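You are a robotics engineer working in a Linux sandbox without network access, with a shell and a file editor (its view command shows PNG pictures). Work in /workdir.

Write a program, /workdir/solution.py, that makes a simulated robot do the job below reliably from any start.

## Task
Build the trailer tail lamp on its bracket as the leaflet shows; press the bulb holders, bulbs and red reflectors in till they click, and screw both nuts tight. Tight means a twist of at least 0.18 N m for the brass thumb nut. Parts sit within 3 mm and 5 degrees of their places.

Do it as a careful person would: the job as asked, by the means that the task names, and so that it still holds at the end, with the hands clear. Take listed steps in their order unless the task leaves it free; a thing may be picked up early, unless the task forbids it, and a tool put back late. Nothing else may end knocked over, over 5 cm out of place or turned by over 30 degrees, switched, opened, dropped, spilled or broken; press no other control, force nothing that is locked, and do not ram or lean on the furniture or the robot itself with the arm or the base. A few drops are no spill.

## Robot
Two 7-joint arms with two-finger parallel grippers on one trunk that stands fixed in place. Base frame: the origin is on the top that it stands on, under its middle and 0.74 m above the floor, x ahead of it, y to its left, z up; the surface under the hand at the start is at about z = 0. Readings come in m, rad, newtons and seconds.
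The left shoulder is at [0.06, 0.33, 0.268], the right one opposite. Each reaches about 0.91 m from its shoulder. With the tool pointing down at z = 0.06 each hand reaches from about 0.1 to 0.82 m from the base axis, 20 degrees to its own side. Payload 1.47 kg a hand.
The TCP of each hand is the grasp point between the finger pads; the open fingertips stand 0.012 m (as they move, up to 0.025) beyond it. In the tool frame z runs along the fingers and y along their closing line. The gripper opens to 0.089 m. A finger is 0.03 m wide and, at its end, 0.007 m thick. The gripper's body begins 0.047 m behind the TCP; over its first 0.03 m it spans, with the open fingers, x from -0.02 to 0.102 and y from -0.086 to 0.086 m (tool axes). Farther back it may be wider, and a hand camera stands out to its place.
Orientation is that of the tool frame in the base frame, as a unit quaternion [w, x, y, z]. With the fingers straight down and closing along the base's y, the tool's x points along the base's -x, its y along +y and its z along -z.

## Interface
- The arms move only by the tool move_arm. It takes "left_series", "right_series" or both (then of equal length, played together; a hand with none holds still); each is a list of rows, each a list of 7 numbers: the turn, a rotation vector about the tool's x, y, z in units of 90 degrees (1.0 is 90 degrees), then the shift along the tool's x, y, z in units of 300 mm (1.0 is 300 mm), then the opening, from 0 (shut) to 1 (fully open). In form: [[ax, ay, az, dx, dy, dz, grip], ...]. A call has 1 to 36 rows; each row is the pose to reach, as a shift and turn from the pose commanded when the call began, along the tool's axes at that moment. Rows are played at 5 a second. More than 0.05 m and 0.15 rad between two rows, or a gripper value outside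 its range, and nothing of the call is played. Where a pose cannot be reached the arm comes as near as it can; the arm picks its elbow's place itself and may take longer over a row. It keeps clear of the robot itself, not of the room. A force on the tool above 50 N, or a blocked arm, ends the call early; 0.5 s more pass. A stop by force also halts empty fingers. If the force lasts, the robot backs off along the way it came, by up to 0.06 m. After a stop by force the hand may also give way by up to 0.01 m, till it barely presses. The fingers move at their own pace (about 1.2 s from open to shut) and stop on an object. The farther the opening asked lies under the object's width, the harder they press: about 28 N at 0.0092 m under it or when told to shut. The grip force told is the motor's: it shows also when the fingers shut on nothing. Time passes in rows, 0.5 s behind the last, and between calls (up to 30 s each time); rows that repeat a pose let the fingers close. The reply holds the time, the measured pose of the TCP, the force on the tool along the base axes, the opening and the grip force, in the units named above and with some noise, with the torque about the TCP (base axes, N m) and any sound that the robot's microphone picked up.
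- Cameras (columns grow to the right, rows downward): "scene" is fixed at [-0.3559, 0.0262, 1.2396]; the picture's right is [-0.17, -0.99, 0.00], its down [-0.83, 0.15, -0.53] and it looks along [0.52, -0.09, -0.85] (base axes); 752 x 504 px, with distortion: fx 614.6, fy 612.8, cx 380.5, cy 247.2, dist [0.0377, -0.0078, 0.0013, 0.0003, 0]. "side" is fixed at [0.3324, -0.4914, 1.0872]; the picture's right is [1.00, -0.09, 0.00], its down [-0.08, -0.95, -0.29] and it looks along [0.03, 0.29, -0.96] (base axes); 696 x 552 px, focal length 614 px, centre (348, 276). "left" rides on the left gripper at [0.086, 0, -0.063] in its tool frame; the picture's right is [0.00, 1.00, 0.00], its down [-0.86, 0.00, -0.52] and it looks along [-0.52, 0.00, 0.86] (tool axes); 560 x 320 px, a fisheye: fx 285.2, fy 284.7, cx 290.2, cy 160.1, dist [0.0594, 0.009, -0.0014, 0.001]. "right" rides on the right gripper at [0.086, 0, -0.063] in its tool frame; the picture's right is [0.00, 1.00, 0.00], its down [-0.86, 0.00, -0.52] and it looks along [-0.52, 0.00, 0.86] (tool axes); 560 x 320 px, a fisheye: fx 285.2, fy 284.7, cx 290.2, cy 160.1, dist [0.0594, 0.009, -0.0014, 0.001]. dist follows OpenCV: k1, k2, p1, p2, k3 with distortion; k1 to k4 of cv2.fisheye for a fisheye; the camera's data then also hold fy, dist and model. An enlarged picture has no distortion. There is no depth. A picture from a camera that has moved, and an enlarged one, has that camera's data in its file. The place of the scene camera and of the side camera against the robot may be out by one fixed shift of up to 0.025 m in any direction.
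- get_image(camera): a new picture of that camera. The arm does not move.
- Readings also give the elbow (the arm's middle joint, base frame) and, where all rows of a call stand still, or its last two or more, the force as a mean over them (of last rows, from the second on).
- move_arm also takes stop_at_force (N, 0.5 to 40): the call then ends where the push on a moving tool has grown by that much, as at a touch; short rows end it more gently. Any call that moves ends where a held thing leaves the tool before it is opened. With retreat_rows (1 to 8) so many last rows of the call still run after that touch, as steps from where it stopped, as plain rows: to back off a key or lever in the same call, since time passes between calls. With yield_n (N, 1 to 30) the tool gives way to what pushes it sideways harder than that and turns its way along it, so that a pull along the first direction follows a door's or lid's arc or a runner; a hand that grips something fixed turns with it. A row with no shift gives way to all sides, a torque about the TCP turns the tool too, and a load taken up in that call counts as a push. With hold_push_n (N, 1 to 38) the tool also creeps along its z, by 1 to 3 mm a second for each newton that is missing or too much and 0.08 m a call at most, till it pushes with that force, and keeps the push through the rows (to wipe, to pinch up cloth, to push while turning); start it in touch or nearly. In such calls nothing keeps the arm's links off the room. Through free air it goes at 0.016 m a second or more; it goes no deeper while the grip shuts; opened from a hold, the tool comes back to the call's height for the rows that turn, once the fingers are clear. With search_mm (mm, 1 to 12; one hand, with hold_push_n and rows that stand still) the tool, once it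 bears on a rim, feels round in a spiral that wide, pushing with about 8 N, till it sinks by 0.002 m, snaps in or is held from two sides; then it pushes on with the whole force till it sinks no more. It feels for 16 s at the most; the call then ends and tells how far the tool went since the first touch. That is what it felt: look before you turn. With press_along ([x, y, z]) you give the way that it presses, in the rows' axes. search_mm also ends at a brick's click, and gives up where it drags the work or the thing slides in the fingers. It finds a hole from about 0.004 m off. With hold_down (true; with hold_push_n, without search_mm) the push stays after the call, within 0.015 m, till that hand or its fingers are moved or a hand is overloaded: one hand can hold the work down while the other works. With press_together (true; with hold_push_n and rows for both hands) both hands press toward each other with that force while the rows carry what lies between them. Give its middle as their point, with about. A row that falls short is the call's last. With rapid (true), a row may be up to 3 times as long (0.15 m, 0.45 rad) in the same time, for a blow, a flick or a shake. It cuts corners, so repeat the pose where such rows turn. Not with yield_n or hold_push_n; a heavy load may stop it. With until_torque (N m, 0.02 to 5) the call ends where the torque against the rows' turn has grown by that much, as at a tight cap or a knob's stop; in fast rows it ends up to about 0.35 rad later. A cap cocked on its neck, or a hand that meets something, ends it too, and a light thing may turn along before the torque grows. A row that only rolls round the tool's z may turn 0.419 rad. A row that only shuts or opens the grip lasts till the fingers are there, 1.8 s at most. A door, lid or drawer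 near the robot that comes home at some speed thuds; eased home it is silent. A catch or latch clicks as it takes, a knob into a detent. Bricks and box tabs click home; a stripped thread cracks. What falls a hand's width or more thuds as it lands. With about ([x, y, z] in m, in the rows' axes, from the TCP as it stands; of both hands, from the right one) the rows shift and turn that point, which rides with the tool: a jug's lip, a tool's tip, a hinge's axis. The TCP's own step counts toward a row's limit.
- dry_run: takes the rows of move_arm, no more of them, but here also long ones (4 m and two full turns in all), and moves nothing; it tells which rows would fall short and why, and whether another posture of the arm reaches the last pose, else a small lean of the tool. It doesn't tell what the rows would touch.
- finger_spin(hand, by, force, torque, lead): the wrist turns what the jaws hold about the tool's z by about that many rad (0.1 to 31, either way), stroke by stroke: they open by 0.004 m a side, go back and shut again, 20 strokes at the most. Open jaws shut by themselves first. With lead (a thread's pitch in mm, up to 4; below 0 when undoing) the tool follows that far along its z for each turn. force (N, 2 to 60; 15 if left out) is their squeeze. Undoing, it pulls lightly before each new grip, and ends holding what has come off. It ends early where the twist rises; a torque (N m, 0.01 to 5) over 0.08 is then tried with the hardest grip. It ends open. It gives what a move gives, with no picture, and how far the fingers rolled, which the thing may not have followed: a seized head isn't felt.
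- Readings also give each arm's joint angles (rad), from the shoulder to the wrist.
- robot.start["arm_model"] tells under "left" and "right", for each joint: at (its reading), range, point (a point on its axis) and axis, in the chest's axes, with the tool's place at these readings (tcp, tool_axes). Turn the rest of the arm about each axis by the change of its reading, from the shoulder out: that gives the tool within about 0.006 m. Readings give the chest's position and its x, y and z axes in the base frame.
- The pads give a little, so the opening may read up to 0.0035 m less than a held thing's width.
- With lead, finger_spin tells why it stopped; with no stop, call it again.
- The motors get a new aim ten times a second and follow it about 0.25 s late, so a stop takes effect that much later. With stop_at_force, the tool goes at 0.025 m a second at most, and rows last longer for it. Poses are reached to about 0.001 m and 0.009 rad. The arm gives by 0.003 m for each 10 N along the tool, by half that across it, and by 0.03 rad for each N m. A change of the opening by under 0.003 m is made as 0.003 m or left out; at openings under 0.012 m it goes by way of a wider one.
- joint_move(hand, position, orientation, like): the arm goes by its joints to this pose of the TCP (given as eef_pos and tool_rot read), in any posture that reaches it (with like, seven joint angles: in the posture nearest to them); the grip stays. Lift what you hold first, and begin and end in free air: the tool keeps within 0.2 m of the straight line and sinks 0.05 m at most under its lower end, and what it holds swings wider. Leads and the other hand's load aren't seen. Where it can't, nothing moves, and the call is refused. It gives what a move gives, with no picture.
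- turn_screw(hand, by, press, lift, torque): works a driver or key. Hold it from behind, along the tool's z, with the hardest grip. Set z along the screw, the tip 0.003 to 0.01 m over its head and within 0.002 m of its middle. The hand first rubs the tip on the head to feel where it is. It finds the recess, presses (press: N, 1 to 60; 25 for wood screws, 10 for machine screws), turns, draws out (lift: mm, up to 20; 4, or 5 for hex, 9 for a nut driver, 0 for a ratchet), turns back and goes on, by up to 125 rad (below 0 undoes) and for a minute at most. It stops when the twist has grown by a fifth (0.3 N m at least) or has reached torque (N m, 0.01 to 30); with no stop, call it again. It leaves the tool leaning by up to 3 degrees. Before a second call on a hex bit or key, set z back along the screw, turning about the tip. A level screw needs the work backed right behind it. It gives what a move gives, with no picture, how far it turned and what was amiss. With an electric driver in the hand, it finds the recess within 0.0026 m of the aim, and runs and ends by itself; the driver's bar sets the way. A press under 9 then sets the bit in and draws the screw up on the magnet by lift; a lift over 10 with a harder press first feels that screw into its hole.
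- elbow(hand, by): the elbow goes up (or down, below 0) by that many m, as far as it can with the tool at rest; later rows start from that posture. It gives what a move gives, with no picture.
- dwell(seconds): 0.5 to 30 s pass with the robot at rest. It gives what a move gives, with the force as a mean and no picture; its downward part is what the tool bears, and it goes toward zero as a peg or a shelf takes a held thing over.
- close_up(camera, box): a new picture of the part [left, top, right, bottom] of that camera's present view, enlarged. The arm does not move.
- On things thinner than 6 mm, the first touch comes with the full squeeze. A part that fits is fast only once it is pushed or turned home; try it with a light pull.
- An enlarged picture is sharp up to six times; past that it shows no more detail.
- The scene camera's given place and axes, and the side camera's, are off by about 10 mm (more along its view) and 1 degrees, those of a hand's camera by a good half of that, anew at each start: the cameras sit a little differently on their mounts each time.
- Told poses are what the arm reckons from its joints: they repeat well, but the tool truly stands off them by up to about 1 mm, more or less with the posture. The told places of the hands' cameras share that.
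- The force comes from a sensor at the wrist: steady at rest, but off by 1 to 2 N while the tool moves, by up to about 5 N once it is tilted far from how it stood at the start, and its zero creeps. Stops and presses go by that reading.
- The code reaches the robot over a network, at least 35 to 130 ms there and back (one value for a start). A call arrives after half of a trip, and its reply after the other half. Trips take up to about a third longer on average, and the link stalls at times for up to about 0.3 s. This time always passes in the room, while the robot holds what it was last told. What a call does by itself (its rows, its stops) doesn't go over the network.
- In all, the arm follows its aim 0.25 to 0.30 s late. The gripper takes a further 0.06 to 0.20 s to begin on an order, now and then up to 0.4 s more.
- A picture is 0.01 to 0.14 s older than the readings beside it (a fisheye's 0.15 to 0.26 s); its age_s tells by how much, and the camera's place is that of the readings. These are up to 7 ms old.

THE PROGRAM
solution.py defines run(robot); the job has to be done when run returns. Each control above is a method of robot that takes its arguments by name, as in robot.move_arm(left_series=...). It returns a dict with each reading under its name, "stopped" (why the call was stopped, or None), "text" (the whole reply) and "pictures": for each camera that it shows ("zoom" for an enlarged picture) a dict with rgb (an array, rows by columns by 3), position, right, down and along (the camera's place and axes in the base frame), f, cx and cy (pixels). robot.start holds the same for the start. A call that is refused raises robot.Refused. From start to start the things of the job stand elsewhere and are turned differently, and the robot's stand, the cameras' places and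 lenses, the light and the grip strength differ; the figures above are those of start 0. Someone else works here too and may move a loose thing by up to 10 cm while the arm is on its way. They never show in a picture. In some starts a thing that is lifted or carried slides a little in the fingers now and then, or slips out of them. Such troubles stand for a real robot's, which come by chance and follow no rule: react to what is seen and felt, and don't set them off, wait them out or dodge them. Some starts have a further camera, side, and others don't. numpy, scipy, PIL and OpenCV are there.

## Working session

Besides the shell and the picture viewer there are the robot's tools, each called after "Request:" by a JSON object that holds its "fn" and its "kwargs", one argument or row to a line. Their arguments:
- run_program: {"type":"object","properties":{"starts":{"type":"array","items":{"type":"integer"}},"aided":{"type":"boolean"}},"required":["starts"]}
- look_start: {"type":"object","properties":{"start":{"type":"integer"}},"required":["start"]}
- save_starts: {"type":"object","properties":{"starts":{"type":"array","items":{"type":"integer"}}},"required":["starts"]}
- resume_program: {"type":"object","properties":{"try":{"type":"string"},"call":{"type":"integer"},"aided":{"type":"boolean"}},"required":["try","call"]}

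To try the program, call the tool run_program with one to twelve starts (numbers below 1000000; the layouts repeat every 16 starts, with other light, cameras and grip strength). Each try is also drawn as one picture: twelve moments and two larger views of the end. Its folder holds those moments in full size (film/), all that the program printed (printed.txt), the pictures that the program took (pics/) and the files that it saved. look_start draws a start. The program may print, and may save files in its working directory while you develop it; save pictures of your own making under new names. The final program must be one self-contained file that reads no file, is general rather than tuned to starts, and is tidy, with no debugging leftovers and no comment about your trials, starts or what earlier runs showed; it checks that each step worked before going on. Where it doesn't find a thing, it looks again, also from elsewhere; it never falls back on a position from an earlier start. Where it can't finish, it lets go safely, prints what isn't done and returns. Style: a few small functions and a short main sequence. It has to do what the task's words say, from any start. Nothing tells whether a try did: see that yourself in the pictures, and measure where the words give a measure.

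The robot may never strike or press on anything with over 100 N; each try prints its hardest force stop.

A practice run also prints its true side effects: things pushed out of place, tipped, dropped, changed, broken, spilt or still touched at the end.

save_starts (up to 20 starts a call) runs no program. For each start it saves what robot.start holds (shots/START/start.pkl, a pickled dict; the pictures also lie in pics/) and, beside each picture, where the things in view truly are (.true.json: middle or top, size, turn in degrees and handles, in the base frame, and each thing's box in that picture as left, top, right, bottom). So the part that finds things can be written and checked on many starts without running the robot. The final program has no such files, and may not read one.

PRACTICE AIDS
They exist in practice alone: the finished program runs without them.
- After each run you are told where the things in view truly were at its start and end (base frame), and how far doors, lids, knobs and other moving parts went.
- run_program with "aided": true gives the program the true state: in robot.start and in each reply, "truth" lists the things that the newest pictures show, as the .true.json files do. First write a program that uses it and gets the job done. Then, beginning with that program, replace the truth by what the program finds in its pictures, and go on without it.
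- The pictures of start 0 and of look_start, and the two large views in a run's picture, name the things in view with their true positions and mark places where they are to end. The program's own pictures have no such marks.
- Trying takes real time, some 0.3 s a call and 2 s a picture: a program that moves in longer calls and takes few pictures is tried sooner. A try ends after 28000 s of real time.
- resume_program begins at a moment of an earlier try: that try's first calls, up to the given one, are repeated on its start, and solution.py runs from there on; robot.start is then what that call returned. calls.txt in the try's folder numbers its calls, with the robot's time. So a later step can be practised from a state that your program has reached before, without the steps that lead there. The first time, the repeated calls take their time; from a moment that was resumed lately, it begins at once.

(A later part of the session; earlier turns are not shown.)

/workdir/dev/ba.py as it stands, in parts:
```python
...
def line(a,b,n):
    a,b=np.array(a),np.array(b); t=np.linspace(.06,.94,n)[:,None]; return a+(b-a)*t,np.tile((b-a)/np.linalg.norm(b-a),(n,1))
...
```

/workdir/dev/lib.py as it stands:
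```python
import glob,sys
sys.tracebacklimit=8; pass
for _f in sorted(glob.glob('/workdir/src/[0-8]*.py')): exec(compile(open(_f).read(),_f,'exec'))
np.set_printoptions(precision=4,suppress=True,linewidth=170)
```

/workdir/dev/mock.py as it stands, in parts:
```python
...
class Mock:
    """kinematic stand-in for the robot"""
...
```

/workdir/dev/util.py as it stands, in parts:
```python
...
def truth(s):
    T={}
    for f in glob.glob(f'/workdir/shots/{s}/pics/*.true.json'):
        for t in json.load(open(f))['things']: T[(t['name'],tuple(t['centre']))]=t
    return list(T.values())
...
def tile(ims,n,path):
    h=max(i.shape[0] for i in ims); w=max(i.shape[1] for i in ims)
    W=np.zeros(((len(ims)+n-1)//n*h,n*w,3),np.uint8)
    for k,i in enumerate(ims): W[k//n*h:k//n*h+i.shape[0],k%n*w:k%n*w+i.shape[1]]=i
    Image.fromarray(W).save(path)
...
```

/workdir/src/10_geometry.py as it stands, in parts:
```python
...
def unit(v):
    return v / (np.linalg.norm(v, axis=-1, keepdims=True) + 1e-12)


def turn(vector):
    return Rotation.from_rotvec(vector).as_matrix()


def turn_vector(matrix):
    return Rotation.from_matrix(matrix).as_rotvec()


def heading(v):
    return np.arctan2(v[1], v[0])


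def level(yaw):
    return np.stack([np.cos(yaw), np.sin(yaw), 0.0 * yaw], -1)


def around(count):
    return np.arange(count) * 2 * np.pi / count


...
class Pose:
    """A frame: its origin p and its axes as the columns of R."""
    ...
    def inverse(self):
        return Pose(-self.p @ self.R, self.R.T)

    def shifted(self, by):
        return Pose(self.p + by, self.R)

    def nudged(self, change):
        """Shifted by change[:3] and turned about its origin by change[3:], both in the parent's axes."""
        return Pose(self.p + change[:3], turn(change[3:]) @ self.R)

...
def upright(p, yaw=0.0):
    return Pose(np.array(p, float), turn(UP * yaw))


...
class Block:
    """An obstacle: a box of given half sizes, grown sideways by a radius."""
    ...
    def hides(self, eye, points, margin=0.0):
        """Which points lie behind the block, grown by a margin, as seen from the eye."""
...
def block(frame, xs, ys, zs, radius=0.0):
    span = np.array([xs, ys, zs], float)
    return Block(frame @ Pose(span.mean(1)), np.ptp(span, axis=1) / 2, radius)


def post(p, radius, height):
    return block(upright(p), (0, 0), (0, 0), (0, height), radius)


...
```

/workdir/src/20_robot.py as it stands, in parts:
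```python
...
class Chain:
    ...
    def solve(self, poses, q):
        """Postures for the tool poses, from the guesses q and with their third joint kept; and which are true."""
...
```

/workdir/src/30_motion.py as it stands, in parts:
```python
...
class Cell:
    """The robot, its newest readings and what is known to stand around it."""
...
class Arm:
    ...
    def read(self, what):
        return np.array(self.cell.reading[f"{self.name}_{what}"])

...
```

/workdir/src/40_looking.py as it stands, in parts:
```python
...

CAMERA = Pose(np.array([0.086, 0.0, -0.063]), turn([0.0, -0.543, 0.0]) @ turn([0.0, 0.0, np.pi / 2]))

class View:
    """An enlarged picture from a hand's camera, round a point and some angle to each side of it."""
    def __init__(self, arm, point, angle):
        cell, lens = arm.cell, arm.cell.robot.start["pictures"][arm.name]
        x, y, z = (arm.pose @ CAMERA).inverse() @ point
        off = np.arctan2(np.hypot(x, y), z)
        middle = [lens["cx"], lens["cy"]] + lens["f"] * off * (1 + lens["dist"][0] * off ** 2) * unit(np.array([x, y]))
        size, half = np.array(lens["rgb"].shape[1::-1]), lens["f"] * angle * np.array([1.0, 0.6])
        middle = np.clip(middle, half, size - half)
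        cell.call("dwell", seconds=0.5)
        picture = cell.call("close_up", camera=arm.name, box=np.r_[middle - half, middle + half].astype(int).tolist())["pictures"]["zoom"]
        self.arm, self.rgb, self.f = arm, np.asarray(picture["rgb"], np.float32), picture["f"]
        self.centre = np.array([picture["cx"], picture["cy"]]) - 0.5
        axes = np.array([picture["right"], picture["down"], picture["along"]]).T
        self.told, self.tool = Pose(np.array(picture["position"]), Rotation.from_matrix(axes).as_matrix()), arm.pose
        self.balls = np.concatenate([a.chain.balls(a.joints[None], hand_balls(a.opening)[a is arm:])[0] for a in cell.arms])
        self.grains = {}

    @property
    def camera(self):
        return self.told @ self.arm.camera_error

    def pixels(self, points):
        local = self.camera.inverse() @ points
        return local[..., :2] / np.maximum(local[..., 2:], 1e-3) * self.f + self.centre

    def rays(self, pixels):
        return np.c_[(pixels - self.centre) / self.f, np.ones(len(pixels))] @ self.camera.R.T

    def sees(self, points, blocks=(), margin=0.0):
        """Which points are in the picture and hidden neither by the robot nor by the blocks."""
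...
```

View /tmp/a.png

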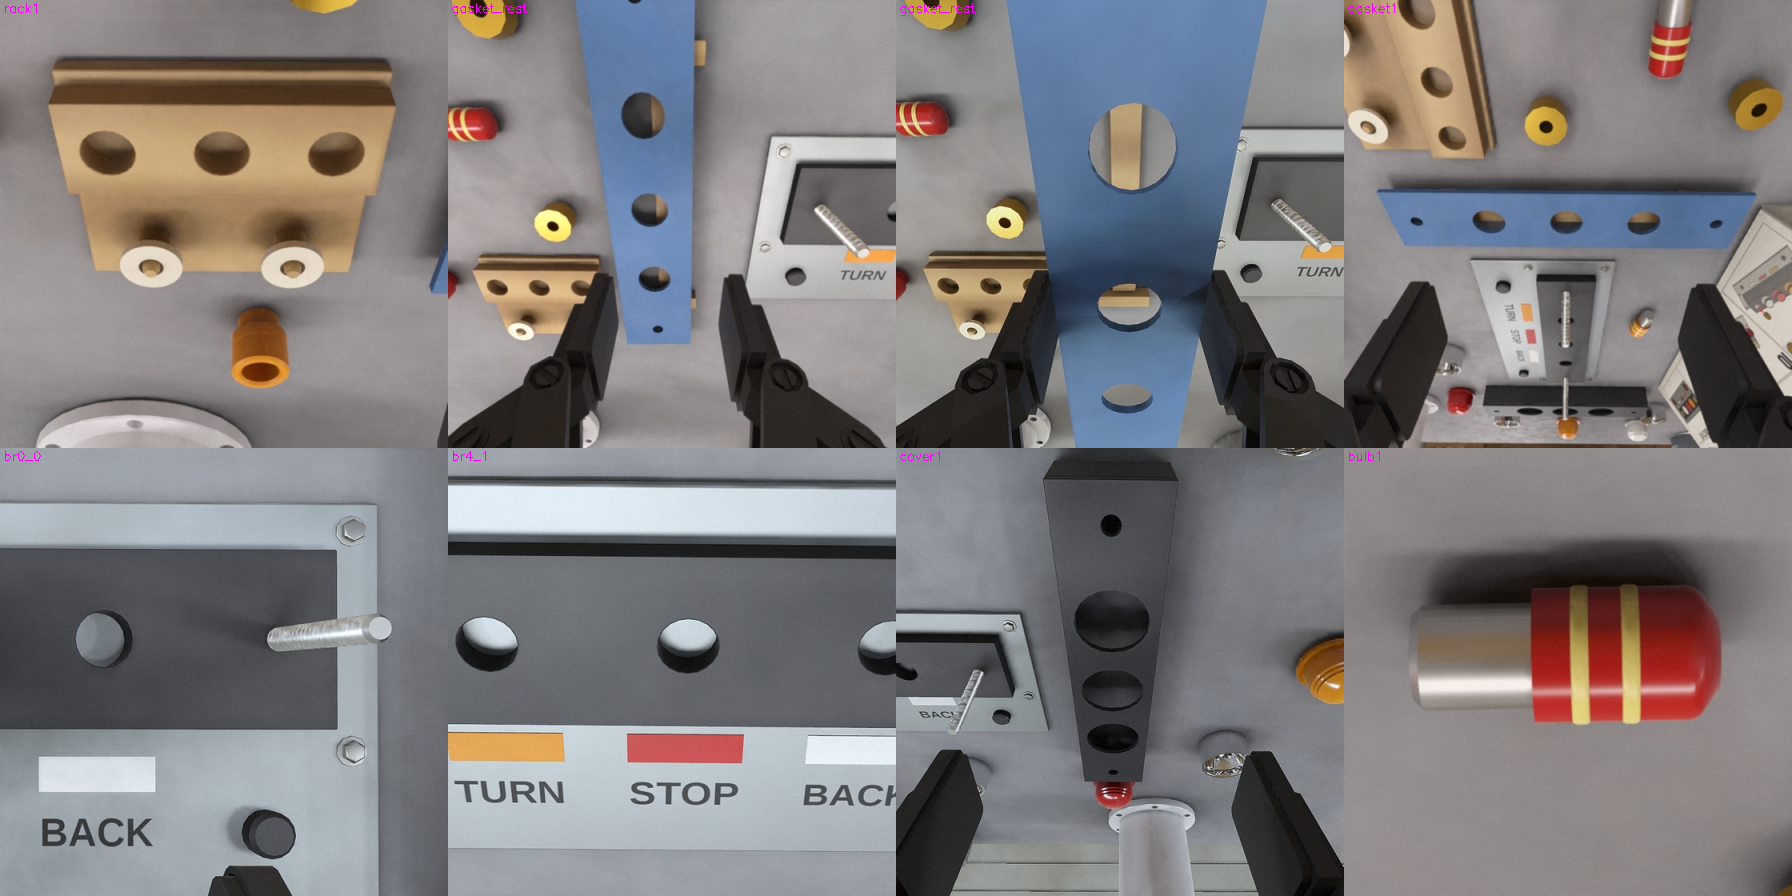

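```bash
cd /workdir; cat > src/50_shapes.py <<'E'
# ---------------------------------------------------------------- what the things look like (sizes in mm)

MM = 0.001


def ring(radius, z, x=0.0, y=0.0, sides=48):
    return (level(np.linspace(0, 2 * np.pi, sides + 1)) * radius + [x, y, z]) * MM


def oblong(xs, ys, z):
    return np.array([[xs[i], ys[j], z] for i, j in ((0, 0), (1, 0), (1, 1), (0, 1), (0, 0))]) * MM


def dots(line, step):
    """Evenly spaced points on a line of straight legs, each with the line's direction: (n, 6)."""
    legs = np.diff(line, axis=0)
    ends = np.cumsum(np.linalg.norm(legs, axis=1))
    count = max(int(ends[-1] / step), min(len(legs) * 3, 14))
    at = (np.arange(count) + 0.5) * ends[-1] / count
    k = np.searchsorted(ends, at)
    return np.c_[line[k + 1] - unit(legs[k]) * (ends[k] - at)[:, None], unit(legs[k])]


class Shape:
    """A thing in its own frame, put together from turned bodies, boxes, holes, lines and spots of colour."""

    def __init__(self, step):
        self.step, self.bodies, self.solids, self.holes, self.paint = step * MM, [], [], [], {}
        self.marks, self.skin = np.zeros((0, 6)), np.zeros((0, 3))

    def lines(self, *lines):
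        self.marks = np.vstack([self.marks] + [dots(line, self.step) for line in lines])
        return self

    def turned(self, *profile, x=0.0, y=0.0):
        """A convex body round an upright axis, from its profile of (radius, height) pairs."""
        self.bodies.append(np.vstack([ring(r, z, x, y)[1:] for r, z in profile]))
        self.skin = np.vstack([self.skin] + [ring(r, z, x, y, 8)[1:] for r, z in (profile[0], max(profile), profile[-1])])
        self.solids += [post(np.array([x, y, z0]) * MM, min(r0, r1) * MM, (z1 - z0) * MM) for (r0, z0), (r1, z1) in zip(profile, profile[1:])]
        return self

    def box(self, xs, ys, zs, edges=True, frame=upright([0, 0, 0])):
        rims = [frame @ oblong(xs, ys, z) for z in zs]
        self.solids.append(block(frame, *np.array([xs, ys, zs]) * MM))
        self.skin = np.vstack([self.skin] + [np.r_[rim[1:], dots(rim, 0.025)[:, :3]] for rim in rims])
        return self.lines(*rims[zs[1] - zs[0] < 5:]) if edges else self

    def hole(self, radius, top, bottom, x=0.0, y=0.0, narrows_to=None):
        self.holes.append((np.array([x, y, top]) * MM, radius * MM, dots(ring(narrows_to or radius, bottom, x, y), self.step)))
        return self.lines(ring(radius, top, x, y))

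    def painted(self, colour, *spots):
        self.paint[colour] = np.vstack(spots)
        return self

    def edges(self, eye):
        """The edges that show from an eye point: points on them and their directions."""
        found = [self.marks]
        for cloud in self.bodies:
            sight = unit(cloud.mean(0) - eye)
            flat = (cloud - eye) @ np.linalg.svd(sight[None])[2][1:].T / ((cloud - eye) @ sight)[:, None]
            hull = cv2.convexHull(np.float32(flat), returnPoints=False)[:, 0]
            found.append(dots(cloud[np.r_[hull, hull[0]]], self.step))
        exits = [f[:, :3] for f in found]
        for middle, radius, far_rim in self.holes:
            mouth = eye + (far_rim[:, :3] - eye) * ((middle[2] - eye[2]) / (far_rim[:, 2:3] - eye[2]))
            inside = (np.linalg.norm(mouth - middle, axis=1) < radius - 0.0005) & (eye[2] > middle[2])
            found.append(far_rim[inside])
            exits.append(mouth[inside])
        found, exits = np.vstack(found), np.vstack(exits)
        found = found[~np.any([solid.hides(eye, exits, -0.0001) for solid in self.solids], 0)]
        return found[:, :3], found[:, 3:]

    def blocks(self, pose):
        return [Block(pose @ solid.pose, solid.half, solid.radius) for solid in self.solids]

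    def balls(self, pose):
        return np.c_[pose @ self.skin, np.full(len(self.skin), 0.002)]


SOCKETS, STUDS, PEG_LINE, PLATE_TOP = (-62, 0, 62), (-120, 120), -66, 4


def bracket_shape():
    shape = Shape(5).box((-160, 160), (-93.3, 47), (0, PLATE_TOP)).box((-140, 140), (-30, 30), (PLATE_TOP, 14))
    for x in SOCKETS:
        shape.hole(9.5, 14, PLATE_TOP, x).lines(oblong((x - 20, x + 20), (-52, -40), PLATE_TOP))
    for x in STUDS:
        shape.turned((4, 14), (4, 69), (3, 70), x=x).lines(ring(3, 70, x))
        shape.turned((8, PLATE_TOP), (8, 10), (7, 11), x=x, y=PEG_LINE)
    shape.painted("dark", *[oblong((-x, x), (-18, 18), 14)[1:] for x in (31, 100)])
    shape.painted("pale", oblong((-95, 95), (-84, 39), PLATE_TOP)[1:], oblong((-150, 150), (-84, 0), PLATE_TOP)[1:])
    return shape.painted("orange", ring(2, PLATE_TOP, -62, -46, 2)).painted("red", ring(2, PLATE_TOP, 0, -46, 2))


def strip_shape(colour, height, window, stud_hole):
    shape = Shape(5).box((-140, 140), (-30, 30), (0, height))
    for x, radius in [(x, window) for x in SOCKETS] + [(x, stud_hole) for x in STUDS]:
        shape.hole(radius, height, 0, x)
    return shape.painted(colour, *[oblong((-x, x), (-20, 20), height)[1:] for x in (31, 93, 130)])


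def holder_shape(colour):
    shape = Shape(2).turned((9, 0), (9, 9.5)).turned((12, 9.5), (12, 27.5), (11.5, 28)).hole(7.7, 28, 16)
    return shape.painted(colour, ring(9.8, 27, sides=8), ring(9, 18, sides=4))


def cup_shape():
    shape = Shape(3.5).turned((25.5, 0), (25.5, 26)).lines(ring(25.5, 26)).hole(23, 26, 4, narrows_to=12.5)
    return shape.painted("busy", ring(20, 24, sides=8))


def lens_shape(colour):
    shape = Shape(3.5).turned((22, 0), (22, 6)).turned((25.5, 6), (25.5, 10)).turned((21.5, 10), (21.5, 28), (19, 33), (12, 37), (4, 38))
    return shape.painted(colour, ring(17, 26, sides=8), ring(8, 30, sides=3))


def bulb_shape(colour):
    shape = Shape(2).turned((7.5, 0), (7.5, 17)).turned((9.5, 17), (9.5, 37), (8.5, 40), (6, 42.2), (2, 43)).lines(ring(9.5, 17))
    return shape.painted(colour, ring(4, 37, sides=4), ring(4, 33, sides=4)).painted("plain", ring(3, 5, sides=4))


def washer_shape():
    return Shape(2).turned((11, 0), (11, 3)).hole(4.5, 3, 0).painted("white", ring(7.8, 3, sides=10))


def nut_shape():
    return Shape(2).turned((13.2, 0), (13.2, 15)).lines(ring(13.2, 15)).hole(4, 15, 0).painted("brass", ring(8.5, 15, sides=10))


def reflector_shape():
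    return Shape(3).turned((20, 0), (20, 11), (17, 13), (4, 14)).lines(ring(20, 7)).painted("red", ring(14, 13, sides=8), ring(6, 13, sides=3))
E
cat > src/60_seeing.py <<'E'
# ---------------------------------------------------------------- finding shapes in pictures

def sample(image, pixels):
    pixels = np.float32(pixels)
    return cv2.remap(image, pixels[..., 0], pixels[..., 1], cv2.INTER_LINEAR, borderMode=cv2.BORDER_REPLICATE)


def match_edges(view, shape, pose, reach, blocks):
    """The picture's edge next to each visible edge point of the shape, up to some metres off.

    Gives the points, the normal of the plane through the eye and that edge, and how clear the edge is (0 to 1).
    """
    eye = view.camera.p
    points, directions = shape.edges(pose.inverse() @ eye)
    points, directions = pose @ points, directions @ pose.R.T
    seen = view.sees(points, blocks, 0.001)
    points, directions = points[seen], directions[seen]
    if not len(points):
        return points, points, np.zeros(0), 0.0
    at = view.pixels(points)
    along = unit(view.pixels(points + 1e-4 * directions) - at)
    across = along[:, ::-1] * [1, -1]
    span = np.maximum(reach * view.f / np.linalg.norm(points - eye, axis=1), 1.2)
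    steps = np.linspace(-1.2, 1.2, 2 * int(min(span.max(), 20)) + 9)
    spots = at[:, None] + (span[:, None] * steps)[..., None] * across[:, None]
    gx, gy = (sample(slope, spots) for slope in view.slopes)
    slope, stray = (np.linalg.norm(gx * way[:, None, :1] + gy * way[:, None, 1:], axis=2) for way in (across, along))
    clear = np.clip((slope ** 2 - 4 * stray ** 2) / (slope ** 2 + 1.0), 0.0, 1.0)
    a, b, c = slope[:, :-2], slope[:, 1:-1], slope[:, 2:]
    clear = clear[:, 1:-1] * ((b >= a) & (b > c))
    best = np.arange(len(at)), np.argmax(clear * b ** 0.3 * np.exp(-steps[1:-1] ** 2), 1)
    shift = steps[1:-1][best[1]] + (steps[1] - steps[0]) * np.clip(0.5 * (a - c)[best] / np.minimum((a - 2 * b + c)[best], -1e-9), -1, 1)
    found = at + (span * shift)[:, None] * across
    return points, unit(np.cross(view.rays(found), view.rays(found + along))), clear[best], seen.mean()


def fit(views, shape, pose, spread, reaches, blocks=(), axes=np.eye(3), calibrate=False):
    """Move a shape till its edges lie on those in the views.

    The spread tells how far it may be off: three shifts and three turns along the given axes. With calibrate,
    the place of the camera on its hand is put right as well.
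    """
    arm, change = views[0].arm, np.zeros(12)
    start, mount = pose, arm.camera_error
    stiffness = np.diag(np.r_[spread, np.repeat([0.004, 0.01], 3) if calibrate else np.full(6, 1e-7)] ** -2.0)
    for reach in reaches:
        matches = [(view, view.camera, *match_edges(view, shape, pose, reach, blocks)[:3]) for view in views]
        rows, misses, weights, noises = [], [], [], []
        for view, camera, points, normals, clear in matches:
            rows.append(np.c_[normals @ axes, np.cross(points - pose.p, normals) @ axes,
                              -normals @ camera.R, -np.cross(points - camera.p, normals) @ camera.R])
            misses.append(((points - camera.p) * normals).sum(1))
            noises.append(0.25 * np.maximum(reach, 1.5 * np.linalg.norm(points - camera.p, axis=1) / view.f))
            weights.append(clear * min(1.0, 60 / (len(clear) + 1)))
        rows, misses, weights, noises = (np.concatenate(x) for x in (rows, misses, weights, noises))
        step = np.zeros(12)
        for width in (4.0, 2.0, 1.5, 1.0, 1.0):
            w = weights / (noises ** 2 + ((misses + rows @ step) / width) ** 2)
            step = -np.linalg.solve((rows.T * w) @ rows + stiffness, (rows.T * w) @ misses + stiffness @ change)
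        change += step
        pose = start.nudged(np.r_[axes @ change[:3], axes @ change[3:6]])
        if calibrate:
            arm.camera_error = mount @ Pose(change[6:9], turn(change[9:]))
    return pose
E
python3 - <<'E'
s=open('/workdir/src/40_looking.py').read()
s=s.replace("        self.grains = {}\n","        self.develop()\n")
s=s.replace('''    @property
    def camera(self):''','''    def develop(self):
        """Take out the colour cast, and work out the slopes in units of the picture's grain."""
        smooth = cv2.GaussianBlur(self.rgb, (0, 0), 0.9)
        some = smooth[::4, ::4].reshape(-1, 3)
        grey = some[(np.ptp(some, axis=1) < 0.22 * some.max(1)) & (some.max(1) > 70)]
        smooth = smooth / np.median(grey if len(grey) > 100 else some + 1, 0)
        self.hsv, self.maps = cv2.cvtColor(smooth, cv2.COLOR_RGB2HSV), {}
        slopes = np.gradient(smooth, axis=(1, 0))
        grain = 0.004 + 2.5 * np.median(np.linalg.norm(slopes[0][::3, ::3], axis=2))
        self.slopes = [slope / np.float32(grain) for slope in slopes]

    @property
    def camera(self):''')
open('/workdir/src/40_looking.py','w').write(s)
E
cat > dev/data.py <<'E'
"""offline access to saved views"""
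import pickle,glob,os,types
from PIL import Image
from util import tile
exec(open('/workdir/dev/lib.py').read())
from mock import Mock
def load_view(c,base,calibrated=False):
    d=pickle.load(open(base+'.pkl','rb')); v=View.__new__(View); v.arm=c.arms[d['arm']=='right']
    v.rgb=np.float32(Image.open(base+'.png').convert('RGB')); v.f,v.centre,v.balls,v.point=d['f'],d['centre'],d['balls'],d['point']
    v.told,v.tool,v.name,v.d=Pose(*d['told']),Pose(*d['tool']),os.path.basename(base),d
    if calibrated: v.arm.camera_error=Pose(*d['error'])
    v.develop(); return v
def load_run(d):
    s=int(d.split('start')[-1].strip('/')); c=Cell(Mock(s%16,globals())); c.dir=d
    c.views=[load_view(c,f[:-4]) for f in sorted(glob.glob(d+'/v0*.pkl'))]
    if os.path.exists(d+'/truth.pkl'): c.truth=pickle.load(open(d+'/truth.pkl','rb'))
    if os.path.exists(d+'/cal.pkl'):
        k=pickle.load(open(d+'/cal.pkl','rb')); c.lamp=Pose(*k['lamp'])
        for a in c.arms: a.camera_error=Pose(*k[a.name])
    return c
def overlay(v,items,crop=None,size=None,label=None):
    """items: (shape,pose[,colour]); crop: (point, half size in m)"""
    im=v.rgb.astype(np.uint8).copy(); o=np.zeros(2); k=1.
    if crop is not None:
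        h=crop[1]*v.f/np.linalg.norm(crop[0]-v.camera.p); o=v.pixels(np.array(crop[0]))-h; k=size/2/h
        im=cv2.warpAffine(im,np.array([[k,0,-o[0]*k],[0,k,-o[1]*k]]),(size,size),flags=cv2.INTER_CUBIC)
    for it in items:
        sh,pose=it[:2]; P=pose@sh.edges(pose.inverse()@v.camera.p)[0]; P=P[v.sees(P)]
        for u in (v.pixels(P)-o)*k: cv2.circle(im,(int(round(u[0]*16)),int(round(u[1]*16))),13,it[2] if len(it)>2 else (0,255,0),-1,cv2.LINE_AA,4)
    cv2.putText(im,v.name if label is None else label,(2,11),0,.38,(255,0,255),1); return im
RUNS=sorted(glob.glob('/workdir/runs/01[56]_start*'))
E
cat > dev/t4.py <<'E'
exec(open('data.py').read()); import time
BR=bracket_shape(); ims=[]
for d in RUNS:
    c=load_run(d); out={}; L=[]
    for a in c.arms:
        V=[v for v in c.views if v.arm is a and 'cal' in v.name] or [v for v in c.views if v.arm is a and 'sur' in v.name]; B=Pose(*V[0].d['lamp']); t=time.time()
        B=fit(V,BR,B,[.02,.02,1e-4,1e-4,1e-4,.05],[.012,.012,.008,.008,.005,.005,.003,.002,.001,.0006,.0006],calibrate=True)
        m=[match_edges(v,BR,B,.0007,()) for v in V]
        print(d[-2:],a.name[0],len(V),(B.p[:2]*1000).round(1),round(B.yaw,4),(a.camera_error.p*1000).round(1),(turn_vector(a.camera_error.R)*1000).round(1),[round(float(x[2].mean()),2) for x in m],round(np.median(abs(np.concatenate([((x[0]-v.camera.p)*x[1]).sum(1)[x[2]>.5] for x,v in zip(m,V)])))*1000,3),round(time.time()-t,2))
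        out[a.name]=(a.camera_error.p,a.camera_error.R); L.append(B)
        if d[-2:] in('34','43'): ims+=[overlay(v,[(BR,B)]) for v in V[:2]]
    out['lamp']=((L[0].p+L[1].p)/2,L[1].R); pickle.dump(out,open(d+'/cal.pkl','wb'))
tile(ims[:6],3,'/tmp/a.png')
E
cd dev; python3 t4.py 2>&1 | tail -40
```

```text
/workdir/dev/t4.py:9: RuntimeWarning: Mean of empty slice.
  print(d[-2:],a.name[0],len(V),(B.p[:2]*1000).round(1),round(B.yaw,4),(a.camera_error.p*1000).round(1),(turn_vector(a.camera_error.R)*1000).round(1),[round(float(x[2].mean()),2) for x in m],round(np.median(abs(np.concatenate([((x[0]-v.camera.p)*x[1]).sum(1)[x[2]>.5] for x,v in zip(m,V)])))*1000,3),round(time.time()-t,2))
numpy/_core/_methods.py:144: RuntimeWarning: invalid value encountered in scalar divide
  ret = ret.dtype.type(ret / rcount)
t0 l 3 [ 406.  -162.3] -0.7814 [-0.   1.3 -2.4] [-3.3 -6.4 -3.5] [nan, nan, 0.88] 0.16 0.1
t0 r 3 [ 402.3 -161.9] -0.7754 [-0.9 -1.8 -3.7] [-4.3 -2.1  0.8] [0.88, 0.84, 0.92] 0.178 0.16
t1 l 2 [ 220.9 -249. ] -1.5661 [4.7 4.2 6.3] [ 2.7 -1.3 -4.4] [0.85, 0.87] 0.135 0.11
t1 r 3 [ 220.2 -249.7] -1.5709 [ 2.8 -3.2  3.1] [ 2.4 -1.8 11.5] [0.79, 0.86, 0.8] 0.193 0.15
34 l 3 [395.1 164.9] -2.3561 [-1.9 -2.3  2.5] [ 1.2 -3.   0.7] [0.13, 0.56, 0.2] 0.149 0.16
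34 r 3 [403.8 162.6] -2.3567 [ 0.5 -3.4  7.2] [-1.2  1.7  1.5] [0.81, 0.9, 0.91] 0.181 0.16
35 l 3 [418.8 166.1] -2.3522 [ 5.2  2.5 15.7] [-0.  -3.4 -6.5] [0.18, 0.22, 0.18] 0.115 0.17
35 r 3 [412.6 158.1] -2.3539 [-1.2  1.   7.7] [-1.8 -3.5 -1.2] [0.3, 0.19, 0.89] 0.136 0.16
36 l 3 [368.9 200.2] -1.5634 [-0.9  1.5 -2.5] [4.  4.1 2.2] [0.8, 0.9, 0.92] 0.154 0.16
36 r 3 [369.5 200. ] -1.5718 [ 2.  -0.4 -1.3] [-7.4 -5.2 -7. ] [0.83, 0.89, 0.91] 0.178 0.16
37 l 3 [390.1 -52.3] -1.5726 [ 4.5 -1.   4.9] [-9.8 10.2  2. ] [0.09, 0.24, 0.1] 0.143 0.16
37 r 3 [387.1 -50.4] -1.5735 [ 2.5  6.  -7. ] [1.6 7.4 2.1] [0.21, 0.14, 0.16] 0.135 0.16
38 l 3 [ 236.9 -245.9] -1.5626 [-3.6 -2.5  2.1] [-13.3  -1.8 -11.1] [0.17, 0.17, 0.31] 0.125 0.17
38 r 3 [ 236.2 -250.4] -1.5647 [-1.7  4.  -3.2] [4.9 5.7 4.8] [0.22, 0.22, 0.19] 0.168 0.17
39 l 3 [421.7 137.9] -2.2386 [1.3 1.7 3.7] [3.6 0.1 0.3] [0.1, 0.07, 0.08] 0.371 0.17
39 r 3 [430.6 132.2] -2.2173 [ 1.  -4.2  0.1] [8.8 0.5 1.8] [0.08, 0.07, 0.08] 0.335 0.18
41 l 3 [318.9 -49.6] -1.5635 [-1.9 -1.4 -2.3] [-1.1 -7.7 -2.5] [0.77, 0.87, 0.88] 0.173 0.17
41 r 3 [319.1 -50. ] -1.568 [ 0.  -1.8  4.1] [-7.1  0.3  0.2] [0.8, 0.91, 0.86] 0.163 0.17
43 l 3 [321.2 -49. ] -1.5671 [-3.2 -4.1 -3.6] [ 3.2 -1.8  2.9] [0.79, 0.88, 0.89] 0.17 0.18
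43 r 3 [320.2 -49.4] -1.5799 [-2.5  2.1  2.6] [ 8.6 -7.4 -1.6] [0.8, 0.88, 0.87] 0.171 0.18
44 l 3 [404.3 162.7] -2.3481 [7.6 3.1 5.9] [-12.    4.6  -3.9] [0.82, 0.92, 0.81] 0.207 0.18
44 r 3 [404.  162.3] -2.3589 [-3.8 -2.7 -5.2] [-5.1 -4.8  0.9] [0.79, 0.91, 0.85] 0.184 0.19
45 l 3 [297.2 207.7] -1.574 [-0.3  8.  -3.6] [ 2.4  0.2 -0.7] [0.24, 0.16, 0.14] 0.154 0.18
45 r 3 [297.4 206.5] -1.5697 [ 1.5 -0.4  0.4] [ 3.5 -3.6 -4.3] [0.15, 0.15, 0.22] 0.173 0.18
46 l 3 [366.4 -61. ] -1.572 [-2.4 -6.  -3.7] [-9.  -4.   0.5] [0.16, 0.5, 0.18] 0.127 0.18
46 r 3 [365.6 -59.6] -1.5797 [ -4.6  -3.  -11.4] [-2.3 -2.9  2.8] [0.1, 0.5, 0.86] 0.179 0.18
47 l 3 [403.4 163.5] -2.3492 [ 5.3 -0.9 -6.4] [-6.3  6.9 -0.3] [0.81, 0.9, 0.82] 0.227 0.18
47 r 3 [402.6 161.9] -2.3622 [-6.8  3.3 10.7] [-13.1   5.5   8.5] [0.8, 0.9, 0.9] 0.146 0.19
```

```bash
cd /workdir; cat >> src/60_seeing.py <<'E'


def look_up(view, image, points):
    x, y = np.moveaxis(view.pixels(points) + 0.5, -1, 0).astype(int)
    return image[np.clip(y, 0, image.shape[0] - 1), np.clip(x, 0, image.shape[1] - 1)]


def likeness(view, shape, pose, blocks=()):
    """How well the picture shows the shape in this pose (0 to 1), and what share of it is in sight."""
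    _, _, clear, share = match_edges(view, shape, pose, 0.2 * shape.step, blocks)
    colours = [1.0]
    for colour, spots in shape.paint.items():
        spots = (pose @ spots)[view.sees(pose @ spots, blocks)]
        colours.append(look_up(view, view.colour(colour), spots).mean() if len(spots) else 0.5)
    return (clear.mean() * min(1.0, 0.25 + min(colours)) if share else 0.0), share


def guesses(view, kind, stance, blocks, count):
    """Rough poses for a thing that rests in the given stance: where its colours and edges suit the picture best."""
    shape, eye = kind.shape, view.camera.p
    colour, main = next(iter(shape.paint.items()))
    size, scale = np.ptp(shape.skin, axis=0).max(), view.f / np.linalg.norm(view.point - eye)
    stride, wide = max(1, round(0.7 * shape.step * scale)), int(min(size, 0.06) * scale * 0.6) + 1
    rays = view.rays(np.argwhere(cv2.blur(view.colour(colour), (wide, wide))[::stride, ::stride] > 0.3)[:, ::-1] * stride)
    rays = rays[rays[:, 2] < -0.4 * np.linalg.norm(rays, axis=1)]
    spots = eye + rays * ((stance @ main.mean(0) - eye)[2] / rays[:, 2:])
    spots, found = spots[view.sees(spots, blocks)], []
    for yaw in kind.yaws:
        pose = upright([0, 0, 0], yaw) @ stance
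        pose = pose.shifted(-(pose @ main.mean(0)))
        good, paint = spots, np.ones(len(spots))
        for name, places in shape.paint.items():
            paint = np.minimum(paint, look_up(view, view.colour(name), good[:, None] + pose @ places).mean(1))
            good, paint = good[paint > 0.4], paint[paint > 0.4]
        tiles = np.floor(good[:, :2] / (size + 0.02)) @ [1, 1000]
        for tile in np.unique(tiles):
            here, middle = good[tiles == tile], good[tiles == tile].mean(0)
            points, directions = (x[::1 + len(x) // 70] @ pose.R.T for x in shape.edges(pose.shifted(middle).inverse() @ eye))
            at = points + pose.p + middle
            along = unit(view.pixels(at + 1e-4 * directions) - view.pixels(at)) @ [1, 1j]
            edges = -(look_up(view, view.grain(0.6 * stride), here[:, None] + points + pose.p) / along ** 2).real.mean(1)
            score = edges * np.minimum(1.0, 0.25 + paint[tiles == tile])
            for _ in range(2):
                k = np.argmax(score)
                found.append((score[k], pose.shifted(here[k])))
                score[np.linalg.norm(here - here[k], axis=1) < min(0.6 * size, 0.02)] = 0.0
    chosen = []
    for score, pose in sorted(found, key=lambda f: -f[0]):
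        if score > 0.2 and len(chosen) < count and all(np.abs(pose @ shape.skin - p @ shape.skin).max() > 3 * shape.step for p in chosen):
            chosen.append(pose)
    return chosen
E
python3 - <<'E'
s=open('/workdir/src/40_looking.py').read()
s=s.replace('''CAMERA = Pose(''','''COLOURS = {  # ranges of hue, saturation and brightness, the table's being 1
    "red": ((-20, 14), (0.45, 2), (0.2, 9)), "orange": ((17, 41), (0.6, 2), (0.35, 9)), "brass": ((39, 62), (0.3, 2), (0.3, 9)),
    "blue": ((195, 235), (0.25, 2), (0.3, 9)), "wood": ((22, 46), (0.22, 0.66), (0.5, 9)), "white": ((-999, 999), (-1, 0.28), (1.08, 9)),
    "pale": ((-999, 999), (-1, 0.25), (0.85, 9)), "plain": ((-999, 999), (-1, 0.35), (-1, 9)), "dark": ((-999, 999), (-1, 0.35), (-1, 0.72))}
CAMERA = Pose(''')
s=s.replace("self.arm, self.rgb, self.f = arm, np.asarray","self.arm, self.point, self.rgb, self.f = arm, point, np.asarray")
s=s.replace('''    @property
    def camera(self):''','''    def colour(self, name):
        """For each pixel, how far it is of a colour (0 to 1). A mirror has none, but is "busy" with edges."""
        if name == "busy" and name not in self.maps:
            edgy = np.float32(np.abs(self.grain(1.0)) > 0.4)
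            self.maps[name] = np.clip(4 * cv2.GaussianBlur(edgy * self.colour("plain"), (0, 0), 4), 0, 1)
        if name not in self.maps:
            hsv = np.dstack([(self.hsv[..., 0] + 60) % 360 - 60, self.hsv[..., 1:]])
            low, high = np.float32(COLOURS[name]).T
            self.maps[name] = np.clip(0.5 + (np.minimum(hsv - low, high - hsv) / np.float32([6, 0.12, 0.15])).min(2), 0, 1)
        return self.maps[name]

    def grain(self, blur):
        """For each pixel, the doubled direction across the edges near it, as a complex number of size 0 to 1."""
        if blur not in self.maps:
            gx, gy = self.slopes
            xx, yy, xy = (cv2.GaussianBlur(np.einsum("ijk,ijk->ij", a, b), (0, 0), blur) for a, b in ((gx, gx), (gy, gy), (gx, gy)))
            self.maps[blur] = np.pad(((xx - yy + 2j * xy) / (xx + yy + 1.0))[1:-1, 1:-1], 1)
        return self.maps[blur]

    @property
    def camera(self):''')
open('/workdir/src/40_looking.py','w').write(s)
E
cat >> src/50_shapes.py <<'E'


@dataclass(eq=False)
class Kind:
    """A sort of thing: its shape, the ways it may rest on the table and the turns that make it look different."""
    name: str
    shape: Shape
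    stances: tuple = (upright([0, 0, 0]),)
    yaws: tuple = (0.0,)


BRACKET = Kind("bracket", bracket_shape(), yaws=around(120))
E
cat > dev/t4.py <<'E'
exec(open('data.py').read()); import time
BR=BRACKET.shape; ims=[]
for d in RUNS:
    c=load_run(d); out={}; L=[]; F=[]; t=time.time()
    for v in c.views[:2]:
        for g in guesses(v,BRACKET,BRACKET.stances[0],(),3):
            g=fit([v],BR,g,[.02,.02,.005,.01,.01,.05],[.008,.005,.003,.002]); F.append((np.prod(likeness(v,BR,g)),g,v))
    F.sort(key=lambda f:-f[0]); print(d[-2:],[(round(float(f[0]),2),f[2].arm.name[0],round(np.linalg.norm(f[1].p-F[0][1].p),3).item()) for f in F],round(time.time()-t,1))
    for a in c.arms:
        B=upright(F[0][1].p*[1,1,0],F[0][1].yaw); V=[v for v in c.views if v.arm is a and v.sees(B@BR.skin).mean()>.4]; t=time.time()
        B=fit(V,BR,B,[.02,.02,1e-4,1e-4,1e-4,.05],[.012,.012,.008,.008,.005,.005,.003,.002,.001,.0006,.0006],calibrate=True)
        m=[match_edges(v,BR,B,.0007,()) for v in V]
        print('    ',a.name[0],len(V),(B.p[:2]*1000).round(1),round(B.yaw,4),(a.camera_error.p*1000).round(1),(turn_vector(a.camera_error.R)*1000).round(1),[round(float(x[2].mean()),2) for x in m],round(np.median(abs(np.concatenate([((x[0]-v.camera.p)*x[1]).sum(1)[x[2]>.5] for x,v in zip(m,V)])))*1000,2))
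        out[a.name]=(a.camera_error.p,a.camera_error.R); L.append(B)
        if d[-2:] in('34','43'): ims+=[overlay(v,[(BR,B)]) for v in V[:2]]
    out['lamp']=((L[0].p+L[1].p)/2,L[1].R); pickle.dump(out,open(d+'/cal.pkl','wb'))
tile(ims[:6],3,'/tmp/a.png')
E
cd dev; rm ../runs/*/cal.pkl; python3 t4.py 2>&1 | tail -50
```

```text
t0 [(0.91, 'r', 0.0), (0.91, 'r', 0.0), (0.81, 'l', 0.003), (0.61, 'r', 0.002), (0.41, 'l', 0.006)] 4.5
     l 2 [ 405.4 -162.7] -0.7756 [-2.1  1.  -3.9] [-1.1 -2.  -7.4] [0.82, 0.88] 0.27
     r 7 [ 402.4 -161.9] -0.784 [ 0.5 -1.7 -3.4] [-3.6 -7.6  7.7] [0.89, 0.88, 0.82, 0.91, 0.93, 0.89, 0.9] 0.21
t1 [(0.54, 'l', 0.0)] 4.1
     l 3 [ 220.8 -249.2] -1.5724 [5.2 4.2 6.3] [ 2.7 -4.3  2.9] [0.87, 0.84, 0.89] 0.19
     r 8 [ 220.3 -249.7] -1.572 [ 2.7 -3.3  2.9] [ 2.2 -1.5 12.8] [0.78, 0.78, 0.86, 0.8, 0.84, 0.76, 0.8, 0.78] 0.24
34 [(0.9, 'l', 0.0), (0.9, 'l', 0.0), (0.89, 'l', 0.0)] 4.7
     l 7 [403.5 163.4] -2.3561 [-2.4  6.4  7.9] [3.1 2.4 1.9] [0.9, 0.81, 0.91, 0.82, 0.86, 0.86, 0.86] 0.21
     r 5 [403.9 162.6] -2.3566 [-0.2 -3.4  7.3] [-1.2  4.1  2.2] [0.85, 0.78, 0.89, 0.91, 0.94] 0.2
35 [(0.71, 'l', 0.0)] 4.7
     l 7 [403.  162.7] -2.3585 [  0.6   5.  -14.2] [ 1.9 -0.1 -0.2] [0.87, 0.78, 0.86, 0.83, 0.82, 0.91, 0.91] 0.29
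     r 5 [403.5 162.9] -2.3561 [ 7.8 -4.   4.6] [-1.1 -5.9 -0.2] [0.84, 0.82, 0.87, 0.88, 0.94] 0.2
36 [(0.92, 'l', 0.0), (0.92, 'l', 0.0), (0.65, 'r', 0.01), (0.24, 'l', 0.006)] 4.0
     l 8 [368.8 200. ] -1.5709 [ 0.2  2.  -2.3] [ 6.  -0.1  8.6] [0.91, 0.81, 0.9, 0.92, 0.87, 0.93, 0.9, 0.91] 0.21
     r 4 [369.5 200. ] -1.5715 [ 2.5 -0.5 -1.3] [-7.6 -7.  -7.9] [0.89, 0.81, 0.89, 0.91] 0.2
37 [(0.9, 'r', 0.0), (0.9, 'r', 0.0), (0.89, 'l', 0.021), (0.11, 'l', 0.01)] 4.6
     l 6 [369.8 -51.2] -1.5711 [ -4.2   2.6 -19.5] [15.6 -7.4  1.2] [0.89, 0.89, 0.82, 0.81, 0.93, 0.93] 0.2
     r 6 [369.7 -50.3] -1.5717 [ 5.4  6.3 -6.4] [ 3.2  0.9 -1.9] [0.89, 0.81, 0.81, 0.92, 0.94, 0.82] 0.19
38 [(0.42, 'l', 0.0)] 3.7
     l 4 [ 219.4 -249.7] -1.5731 [-5.2 -1.3  8.4] [-4.6  0.  -0.6] [0.86, 0.78, 0.76, 0.79] 0.21
     r 8 [ 220.  -250.3] -1.571 [-0.5 -1.1 -2.5] [-7.9  1.4  9.3] [0.82, 0.81, 0.77, 0.79, 0.87, 0.84, 0.75, 0.6] 0.27
39 [(0.74, 'l', 0.0)] 4.4
     l 7 [404.  163.1] -2.3564 [-3.9  1.4 10.1] [-3.6 -8.8  2.8] [0.84, 0.78, 0.82, 0.83, 0.78, 0.89, 0.91] 0.25
     r 5 [403.3 163.2] -2.3536 [-3.1  4.8  0.5] [ 1.6  6.4 -4.3] [0.79, 0.78, 0.81, 0.89, 0.71] 0.21
41 [(0.87, 'l', 0.0), (0.86, 'r', 0.009)] 3.8
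     l 6 [318.9 -49.7] -1.569 [-1.1 -0.6 -2.4] [  1.9 -10.9   2.1] [0.87, 0.79, 0.89, 0.88, 0.86, 0.8] 0.23
     r 6 [319.  -49.9] -1.5706 [ 0.5 -1.3  4.3] [-5.4 -1.8  2.2] [0.87, 0.8, 0.91, 0.88, 0.94, 0.95] 0.2
43 [(0.86, 'r', 0.0), (0.77, 'l', 0.009)] 5.0
     l 6 [321.2 -49. ] -1.5705 [-2.4 -4.  -3.8] [ 3.8 -5.1  5.1] [0.81, 0.79, 0.88, 0.88, 0.78, 0.79] 0.24
     r 6 [320.3 -49.2] -1.5692 [-3.7  2.5  2.8] [ 10.   -2.3 -10.9] [0.87, 0.8, 0.9, 0.87, 0.94, 0.93] 0.2
44 [(0.89, 'l', 0.0), (0.89, 'l', 0.0), (0.49, 'l', 0.003)] 4.9
     l 7 [404.2 162.4] -2.3558 [9.5 3.4 6.4] [-10.7  -2.2   1.6] [0.88, 0.75, 0.93, 0.77, 0.85, 0.88, 0.95] 0.21
     r 5 [404.1 162.4] -2.356 [-4.2 -2.6 -5.1] [-4.7 -3.5 -1.6] [0.81, 0.79, 0.9, 0.85, 0.9] 0.2
45 [(0.89, 'l', 0.0), (0.89, 'l', 0.0), (0.58, 'r', 0.018)] 4.8
     l 8 [370.8 200.2] -1.5706 [ 0.7 -8.1 -3.5] [-4.2 -2.1 -5.9] [0.89, 0.81, 0.9, 0.9, 0.81, 0.85, 0.88, 0.86] 0.23
     r 4 [369.9 199.8] -1.5723 [-0.3  1.4  7.9] [-5.8  9.8  2.9] [0.88, 0.86, 0.92, 0.81] 0.19
46 [(0.9, 'l', 0.0), (0.9, 'l', 0.0), (0.88, 'r', 0.01), (0.88, 'r', 0.01), (0.32, 'r', 0.025), (0.08, 'l', 0.005)] 5.4
     l 7 [370.4 -51.4] -1.5708 [-0.2  3.8  1.7] [-5.6  4.3  4.3] [0.91, 0.81, 0.92, 0.9, 0.83, 0.86, 0.83] 0.22
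     r 6 [370.6 -50.9] -1.5708 [ 1.4  4.5 -7.5] [-0.9 -2.6 -6.7] [0.88, 0.79, 0.9, 0.87, 0.94, 0.9] 0.23
47 [(0.79, 'l', 0.0)] 5.8
     l 7 [403.2 163.4] -2.3551 [ 6.  -0.7 -5.9] [-5.5  4.3  5. ] [0.87, 0.81, 0.9, 0.8, 0.83, 0.84, 0.93] 0.27
     r 5 [402.7 162. ] -2.358 [-7.6  3.7 10.7] [-11.6   9.    5.6] [0.88, 0.8, 0.93, 0.9, 0.93] 0.17
```

```bash
cd /workdir; sed -i 's/np.repeat(\[0.004, 0.01\], 3) if calibrate/[0.005, 0.005, 0.01, 0.01, 0.01, 0.01] if calibrate/' src/60_seeing.py; cd dev; cat > t5.py <<'E'
exec(open('data.py').read()); from collections import defaultdict
LYING=Pose(np.array([-.0215,0,.0095]),turn([0,np.pi/2,0]))
def true_items(c):
    out=[]
    for t in c.truth:
        n=t['name']; p=np.array(t['centre']); y=np.radians(t['yaw']); col=n.split()[0]; foot=upright([p[0],p[1],t['foot_top_z'][0]],y)
        if 'gasket' in n: out.append(('gasket',strip_shape('blue',4,13,5),foot))
        elif 'cover' in n: out.append(('cover',strip_shape('dark',34,23,5),foot))
        elif 'cup' in n: out.append(('cup',cup_shape(),foot))
        elif 'lens' in n: out.append((col+' lens',lens_shape(col),foot))
        elif 'holder' in n: out.append((col+' holder',holder_shape(col),foot))
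        elif 'washer' in n: out.append(('washer',washer_shape(),foot))
        elif 'bulb' in n: out.append((col+' bulb',bulb_shape(col),upright(p-[0,0,.0095],y)@LYING))
    return out
if __name__=='__main__':
  S=defaultdict(list)
  for d in RUNS:
    c=load_run(d); items=true_items(c)+[('bracket',BRACKET.shape,c.lamp)]
    for v in c.views:
        for n,sh,pose in items:
            if v.sees(pose@sh.skin).mean()<.95 or np.linalg.norm(pose.p-v.camera.p)>.7 or unit(v.camera.p-pose.p)[2]<.65: continue
            if (c.lamp.inverse()@v.camera.p)[1]>.25 and abs((c.lamp.inverse()@v.camera.p)[0])<.3: continue
            for col,sp in sh.paint.items():
                h=look_up(v,v.hsv,pose@sp).copy(); h[:,0]=(h[:,0]+60)%360-60; S[n,col].append(np.median(h,0))
  for k in sorted(S):
    a=np.array(S[k]); P=np.percentile(a,[1,5,50,95,99],axis=0); print(f'{k[0]:14s}{k[1]:7s}{len(a):4d}',P[:,0].round().astype(int),P[:,1].round(2),P[:,2].round(2))
E
python3 t5.py 2>&1 | tail -40
```

```text
bracket       dark     96 [ 20  24  50 223 240] [0.01 0.01 0.02 0.03 0.03] [0.46 0.47 0.6  0.76 0.79]
bracket       orange   96 [31 32 34 35 37] [0.56 0.57 0.65 0.74 0.76] [1.38 1.39 1.54 1.62 1.67]
bracket       pale     96 [127 138 170 194 200] [0.02 0.02 0.03 0.04 0.04] [0.96 1.04 1.28 1.48 1.54]
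bracket       red      96 [1 1 2 2 3] [0.5  0.52 0.61 0.69 0.71] [1.11 1.2  1.35 1.44 1.5 ]
cover         dark     38 [  5  29 210 257 261] [0.01 0.01 0.02 0.03 0.04] [0.43 0.44 0.5  0.6  0.61]
cup           busy    170 [ 25  30  45 219 231] [0.01 0.01 0.03 0.13 0.17] [0.52 0.55 0.73 1.08 1.25]
gasket        blue     36 [214 214 214 214 215] [0.41 0.41 0.42 0.44 0.44] [1.14 1.14 1.19 1.26 1.28]
orange bulb   orange   51 [ 15  27  35  46 118] [0.01 0.02 0.18 0.73 0.78] [0.64 0.65 0.98 1.53 1.57]
orange bulb   plain    51 [-27   3  36 226 264] [0.   0.01 0.02 0.14 0.23] [0.44 0.51 0.88 1.34 1.44]
orange holder orange   54 [31 31 33 35 37] [0.53 0.57 0.71 0.77 0.78] [1.09 1.15 1.32 1.52 1.53]
orange lens   orange   48 [31 32 35 37 37] [0.69 0.7  0.76 0.81 0.82] [1.36 1.37 1.5  1.63 1.65]
red bulb      plain    75 [ -1  12  46 195 208] [0.   0.01 0.03 0.11 0.36] [0.56 0.72 1.06 1.55 1.62]
red bulb      red      75 [  1   1   9 147 172] [0.01 0.02 0.6  0.76 0.77] [0.39 0.66 1.25 1.46 1.51]
red holder    red      75 [1 1 1 2 3] [0.47 0.51 0.66 0.72 0.73] [0.99 1.04 1.16 1.38 1.43]
red lens      red      66 [1 1 2 2 3] [0.66 0.68 0.72 0.77 0.79] [1.15 1.21 1.31 1.43 1.47]
washer        white    97 [45 46 53 75 90] [0.04 0.06 0.08 0.11 0.12] [1.23 1.42 1.52 1.62 1.65]
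white bulb    plain    81 [ 21  30  88 220 238] [0.   0.01 0.03 0.07 0.09] [0.69 0.79 1.09 1.48 1.53]
white bulb    white    81 [  2   2  62 173 201] [0.01 0.01 0.04 0.54 0.69] [0.5  0.58 1.43 1.64 1.65]
white holder  white    63 [ 42  52  98 184 207] [0.01 0.01 0.02 0.03 0.05] [1.11 1.28 1.42 1.56 1.63]
white lens    white    44 [ 79  90 132 181 197] [0.01 0.01 0.02 0.02 0.03] [1.35 1.41 1.58 1.75 1.82]
```

```bash
cd /workdir; python3 - <<'E'
s=open('/workdir/src/40_looking.py').read()
a=s.index('COLOURS = {'); b=s.index('CAMERA = Pose(')
s=s[:a]+'''ANY = (-999, 999)
COLOURS = {  # ranges of hue, saturation and brightness, the table's being 1
    "red": ((-20, 14), (0.38, 2), (0.2, 9)), "orange": ((18, 41), (0.5, 2), (0.35, 9)), "brass": ((39, 62), (0.3, 2), (0.3, 9)),
    "blue": ((195, 235), (0.22, 2), (0.3, 9)), "wood": ((22, 46), (0.22, 0.66), (0.5, 9)), "white": (ANY, (-1, 0.28), (1.08, 9)),
    "pale": (ANY, (-1, 0.25), (0.88, 9)), "plain": (ANY, (-1, 0.35), ANY), "dark": (ANY, (-1, 0.35), (-1, 0.82))}
'''+s[b:]
open('/workdir/src/40_looking.py','w').write(s)
E
cd dev; cat >> data.py <<'E'
def plan(v,F,xs,ys,res,grid=.02,z=0):
    X,Y=np.meshgrid(np.arange(*xs,res),np.arange(ys[1],ys[0],-res)); im=sample(v.rgb,v.pixels(F@np.stack([X,Y,X*0+z],-1))).astype(np.uint8); ov=im.copy()
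    for x in np.arange(np.ceil(xs[0]/grid),xs[1]/grid)*grid:
        k=int(round((x-xs[0])/res)); cv2.line(ov,(k,0),(k,9999),(0,255,0),1); cv2.putText(im,'%d'%round(x*1000),(k+1,10),0,.33,(255,0,255),1)
    for y in np.arange(np.ceil(ys[0]/grid),ys[1]/grid)*grid:
        k=int(round((ys[1]-y)/res)); cv2.line(ov,(0,k),(9999,k),(0,255,0),1); cv2.putText(im,'%d'%round(y*1000),(1,k-1),0,.33,(255,0,255),1)
    return cv2.addWeighted(im,.75,ov,.25,0)
E
cat > t6.py <<'E'
exec(open('data.py').read())
ims=[]
for d in RUNS[2:5]:
    c=load_run(d); W=[np.array(t['centre']) for t in c.truth if 'washer' in t['name']]; F=upright((W[0]+W[1])/2*[1,1,0],heading(W[1]-W[0]))
    V=sorted([v for v in c.views if v.sees(F@ring(75,0)).all()],key=lambda v:np.linalg.norm(v.camera.p-F.p))
    for v in V[:2]: ims.append(plan(v,F,(-.075,.075),(-.05,.09),.0004,.01,.006)); print(F.inverse()@v.camera.p)
tile(ims,3,'/tmp/a.png')
E
python3 t6.py 2>&1 | tail
```

```text
[0.0776 0.0096 0.3804]
[0.3636 0.127  0.5328]
[0.0418 0.0411 0.3979]
[0.3592 0.0474 0.5547]
[0.0564 0.0513 0.3865]
```

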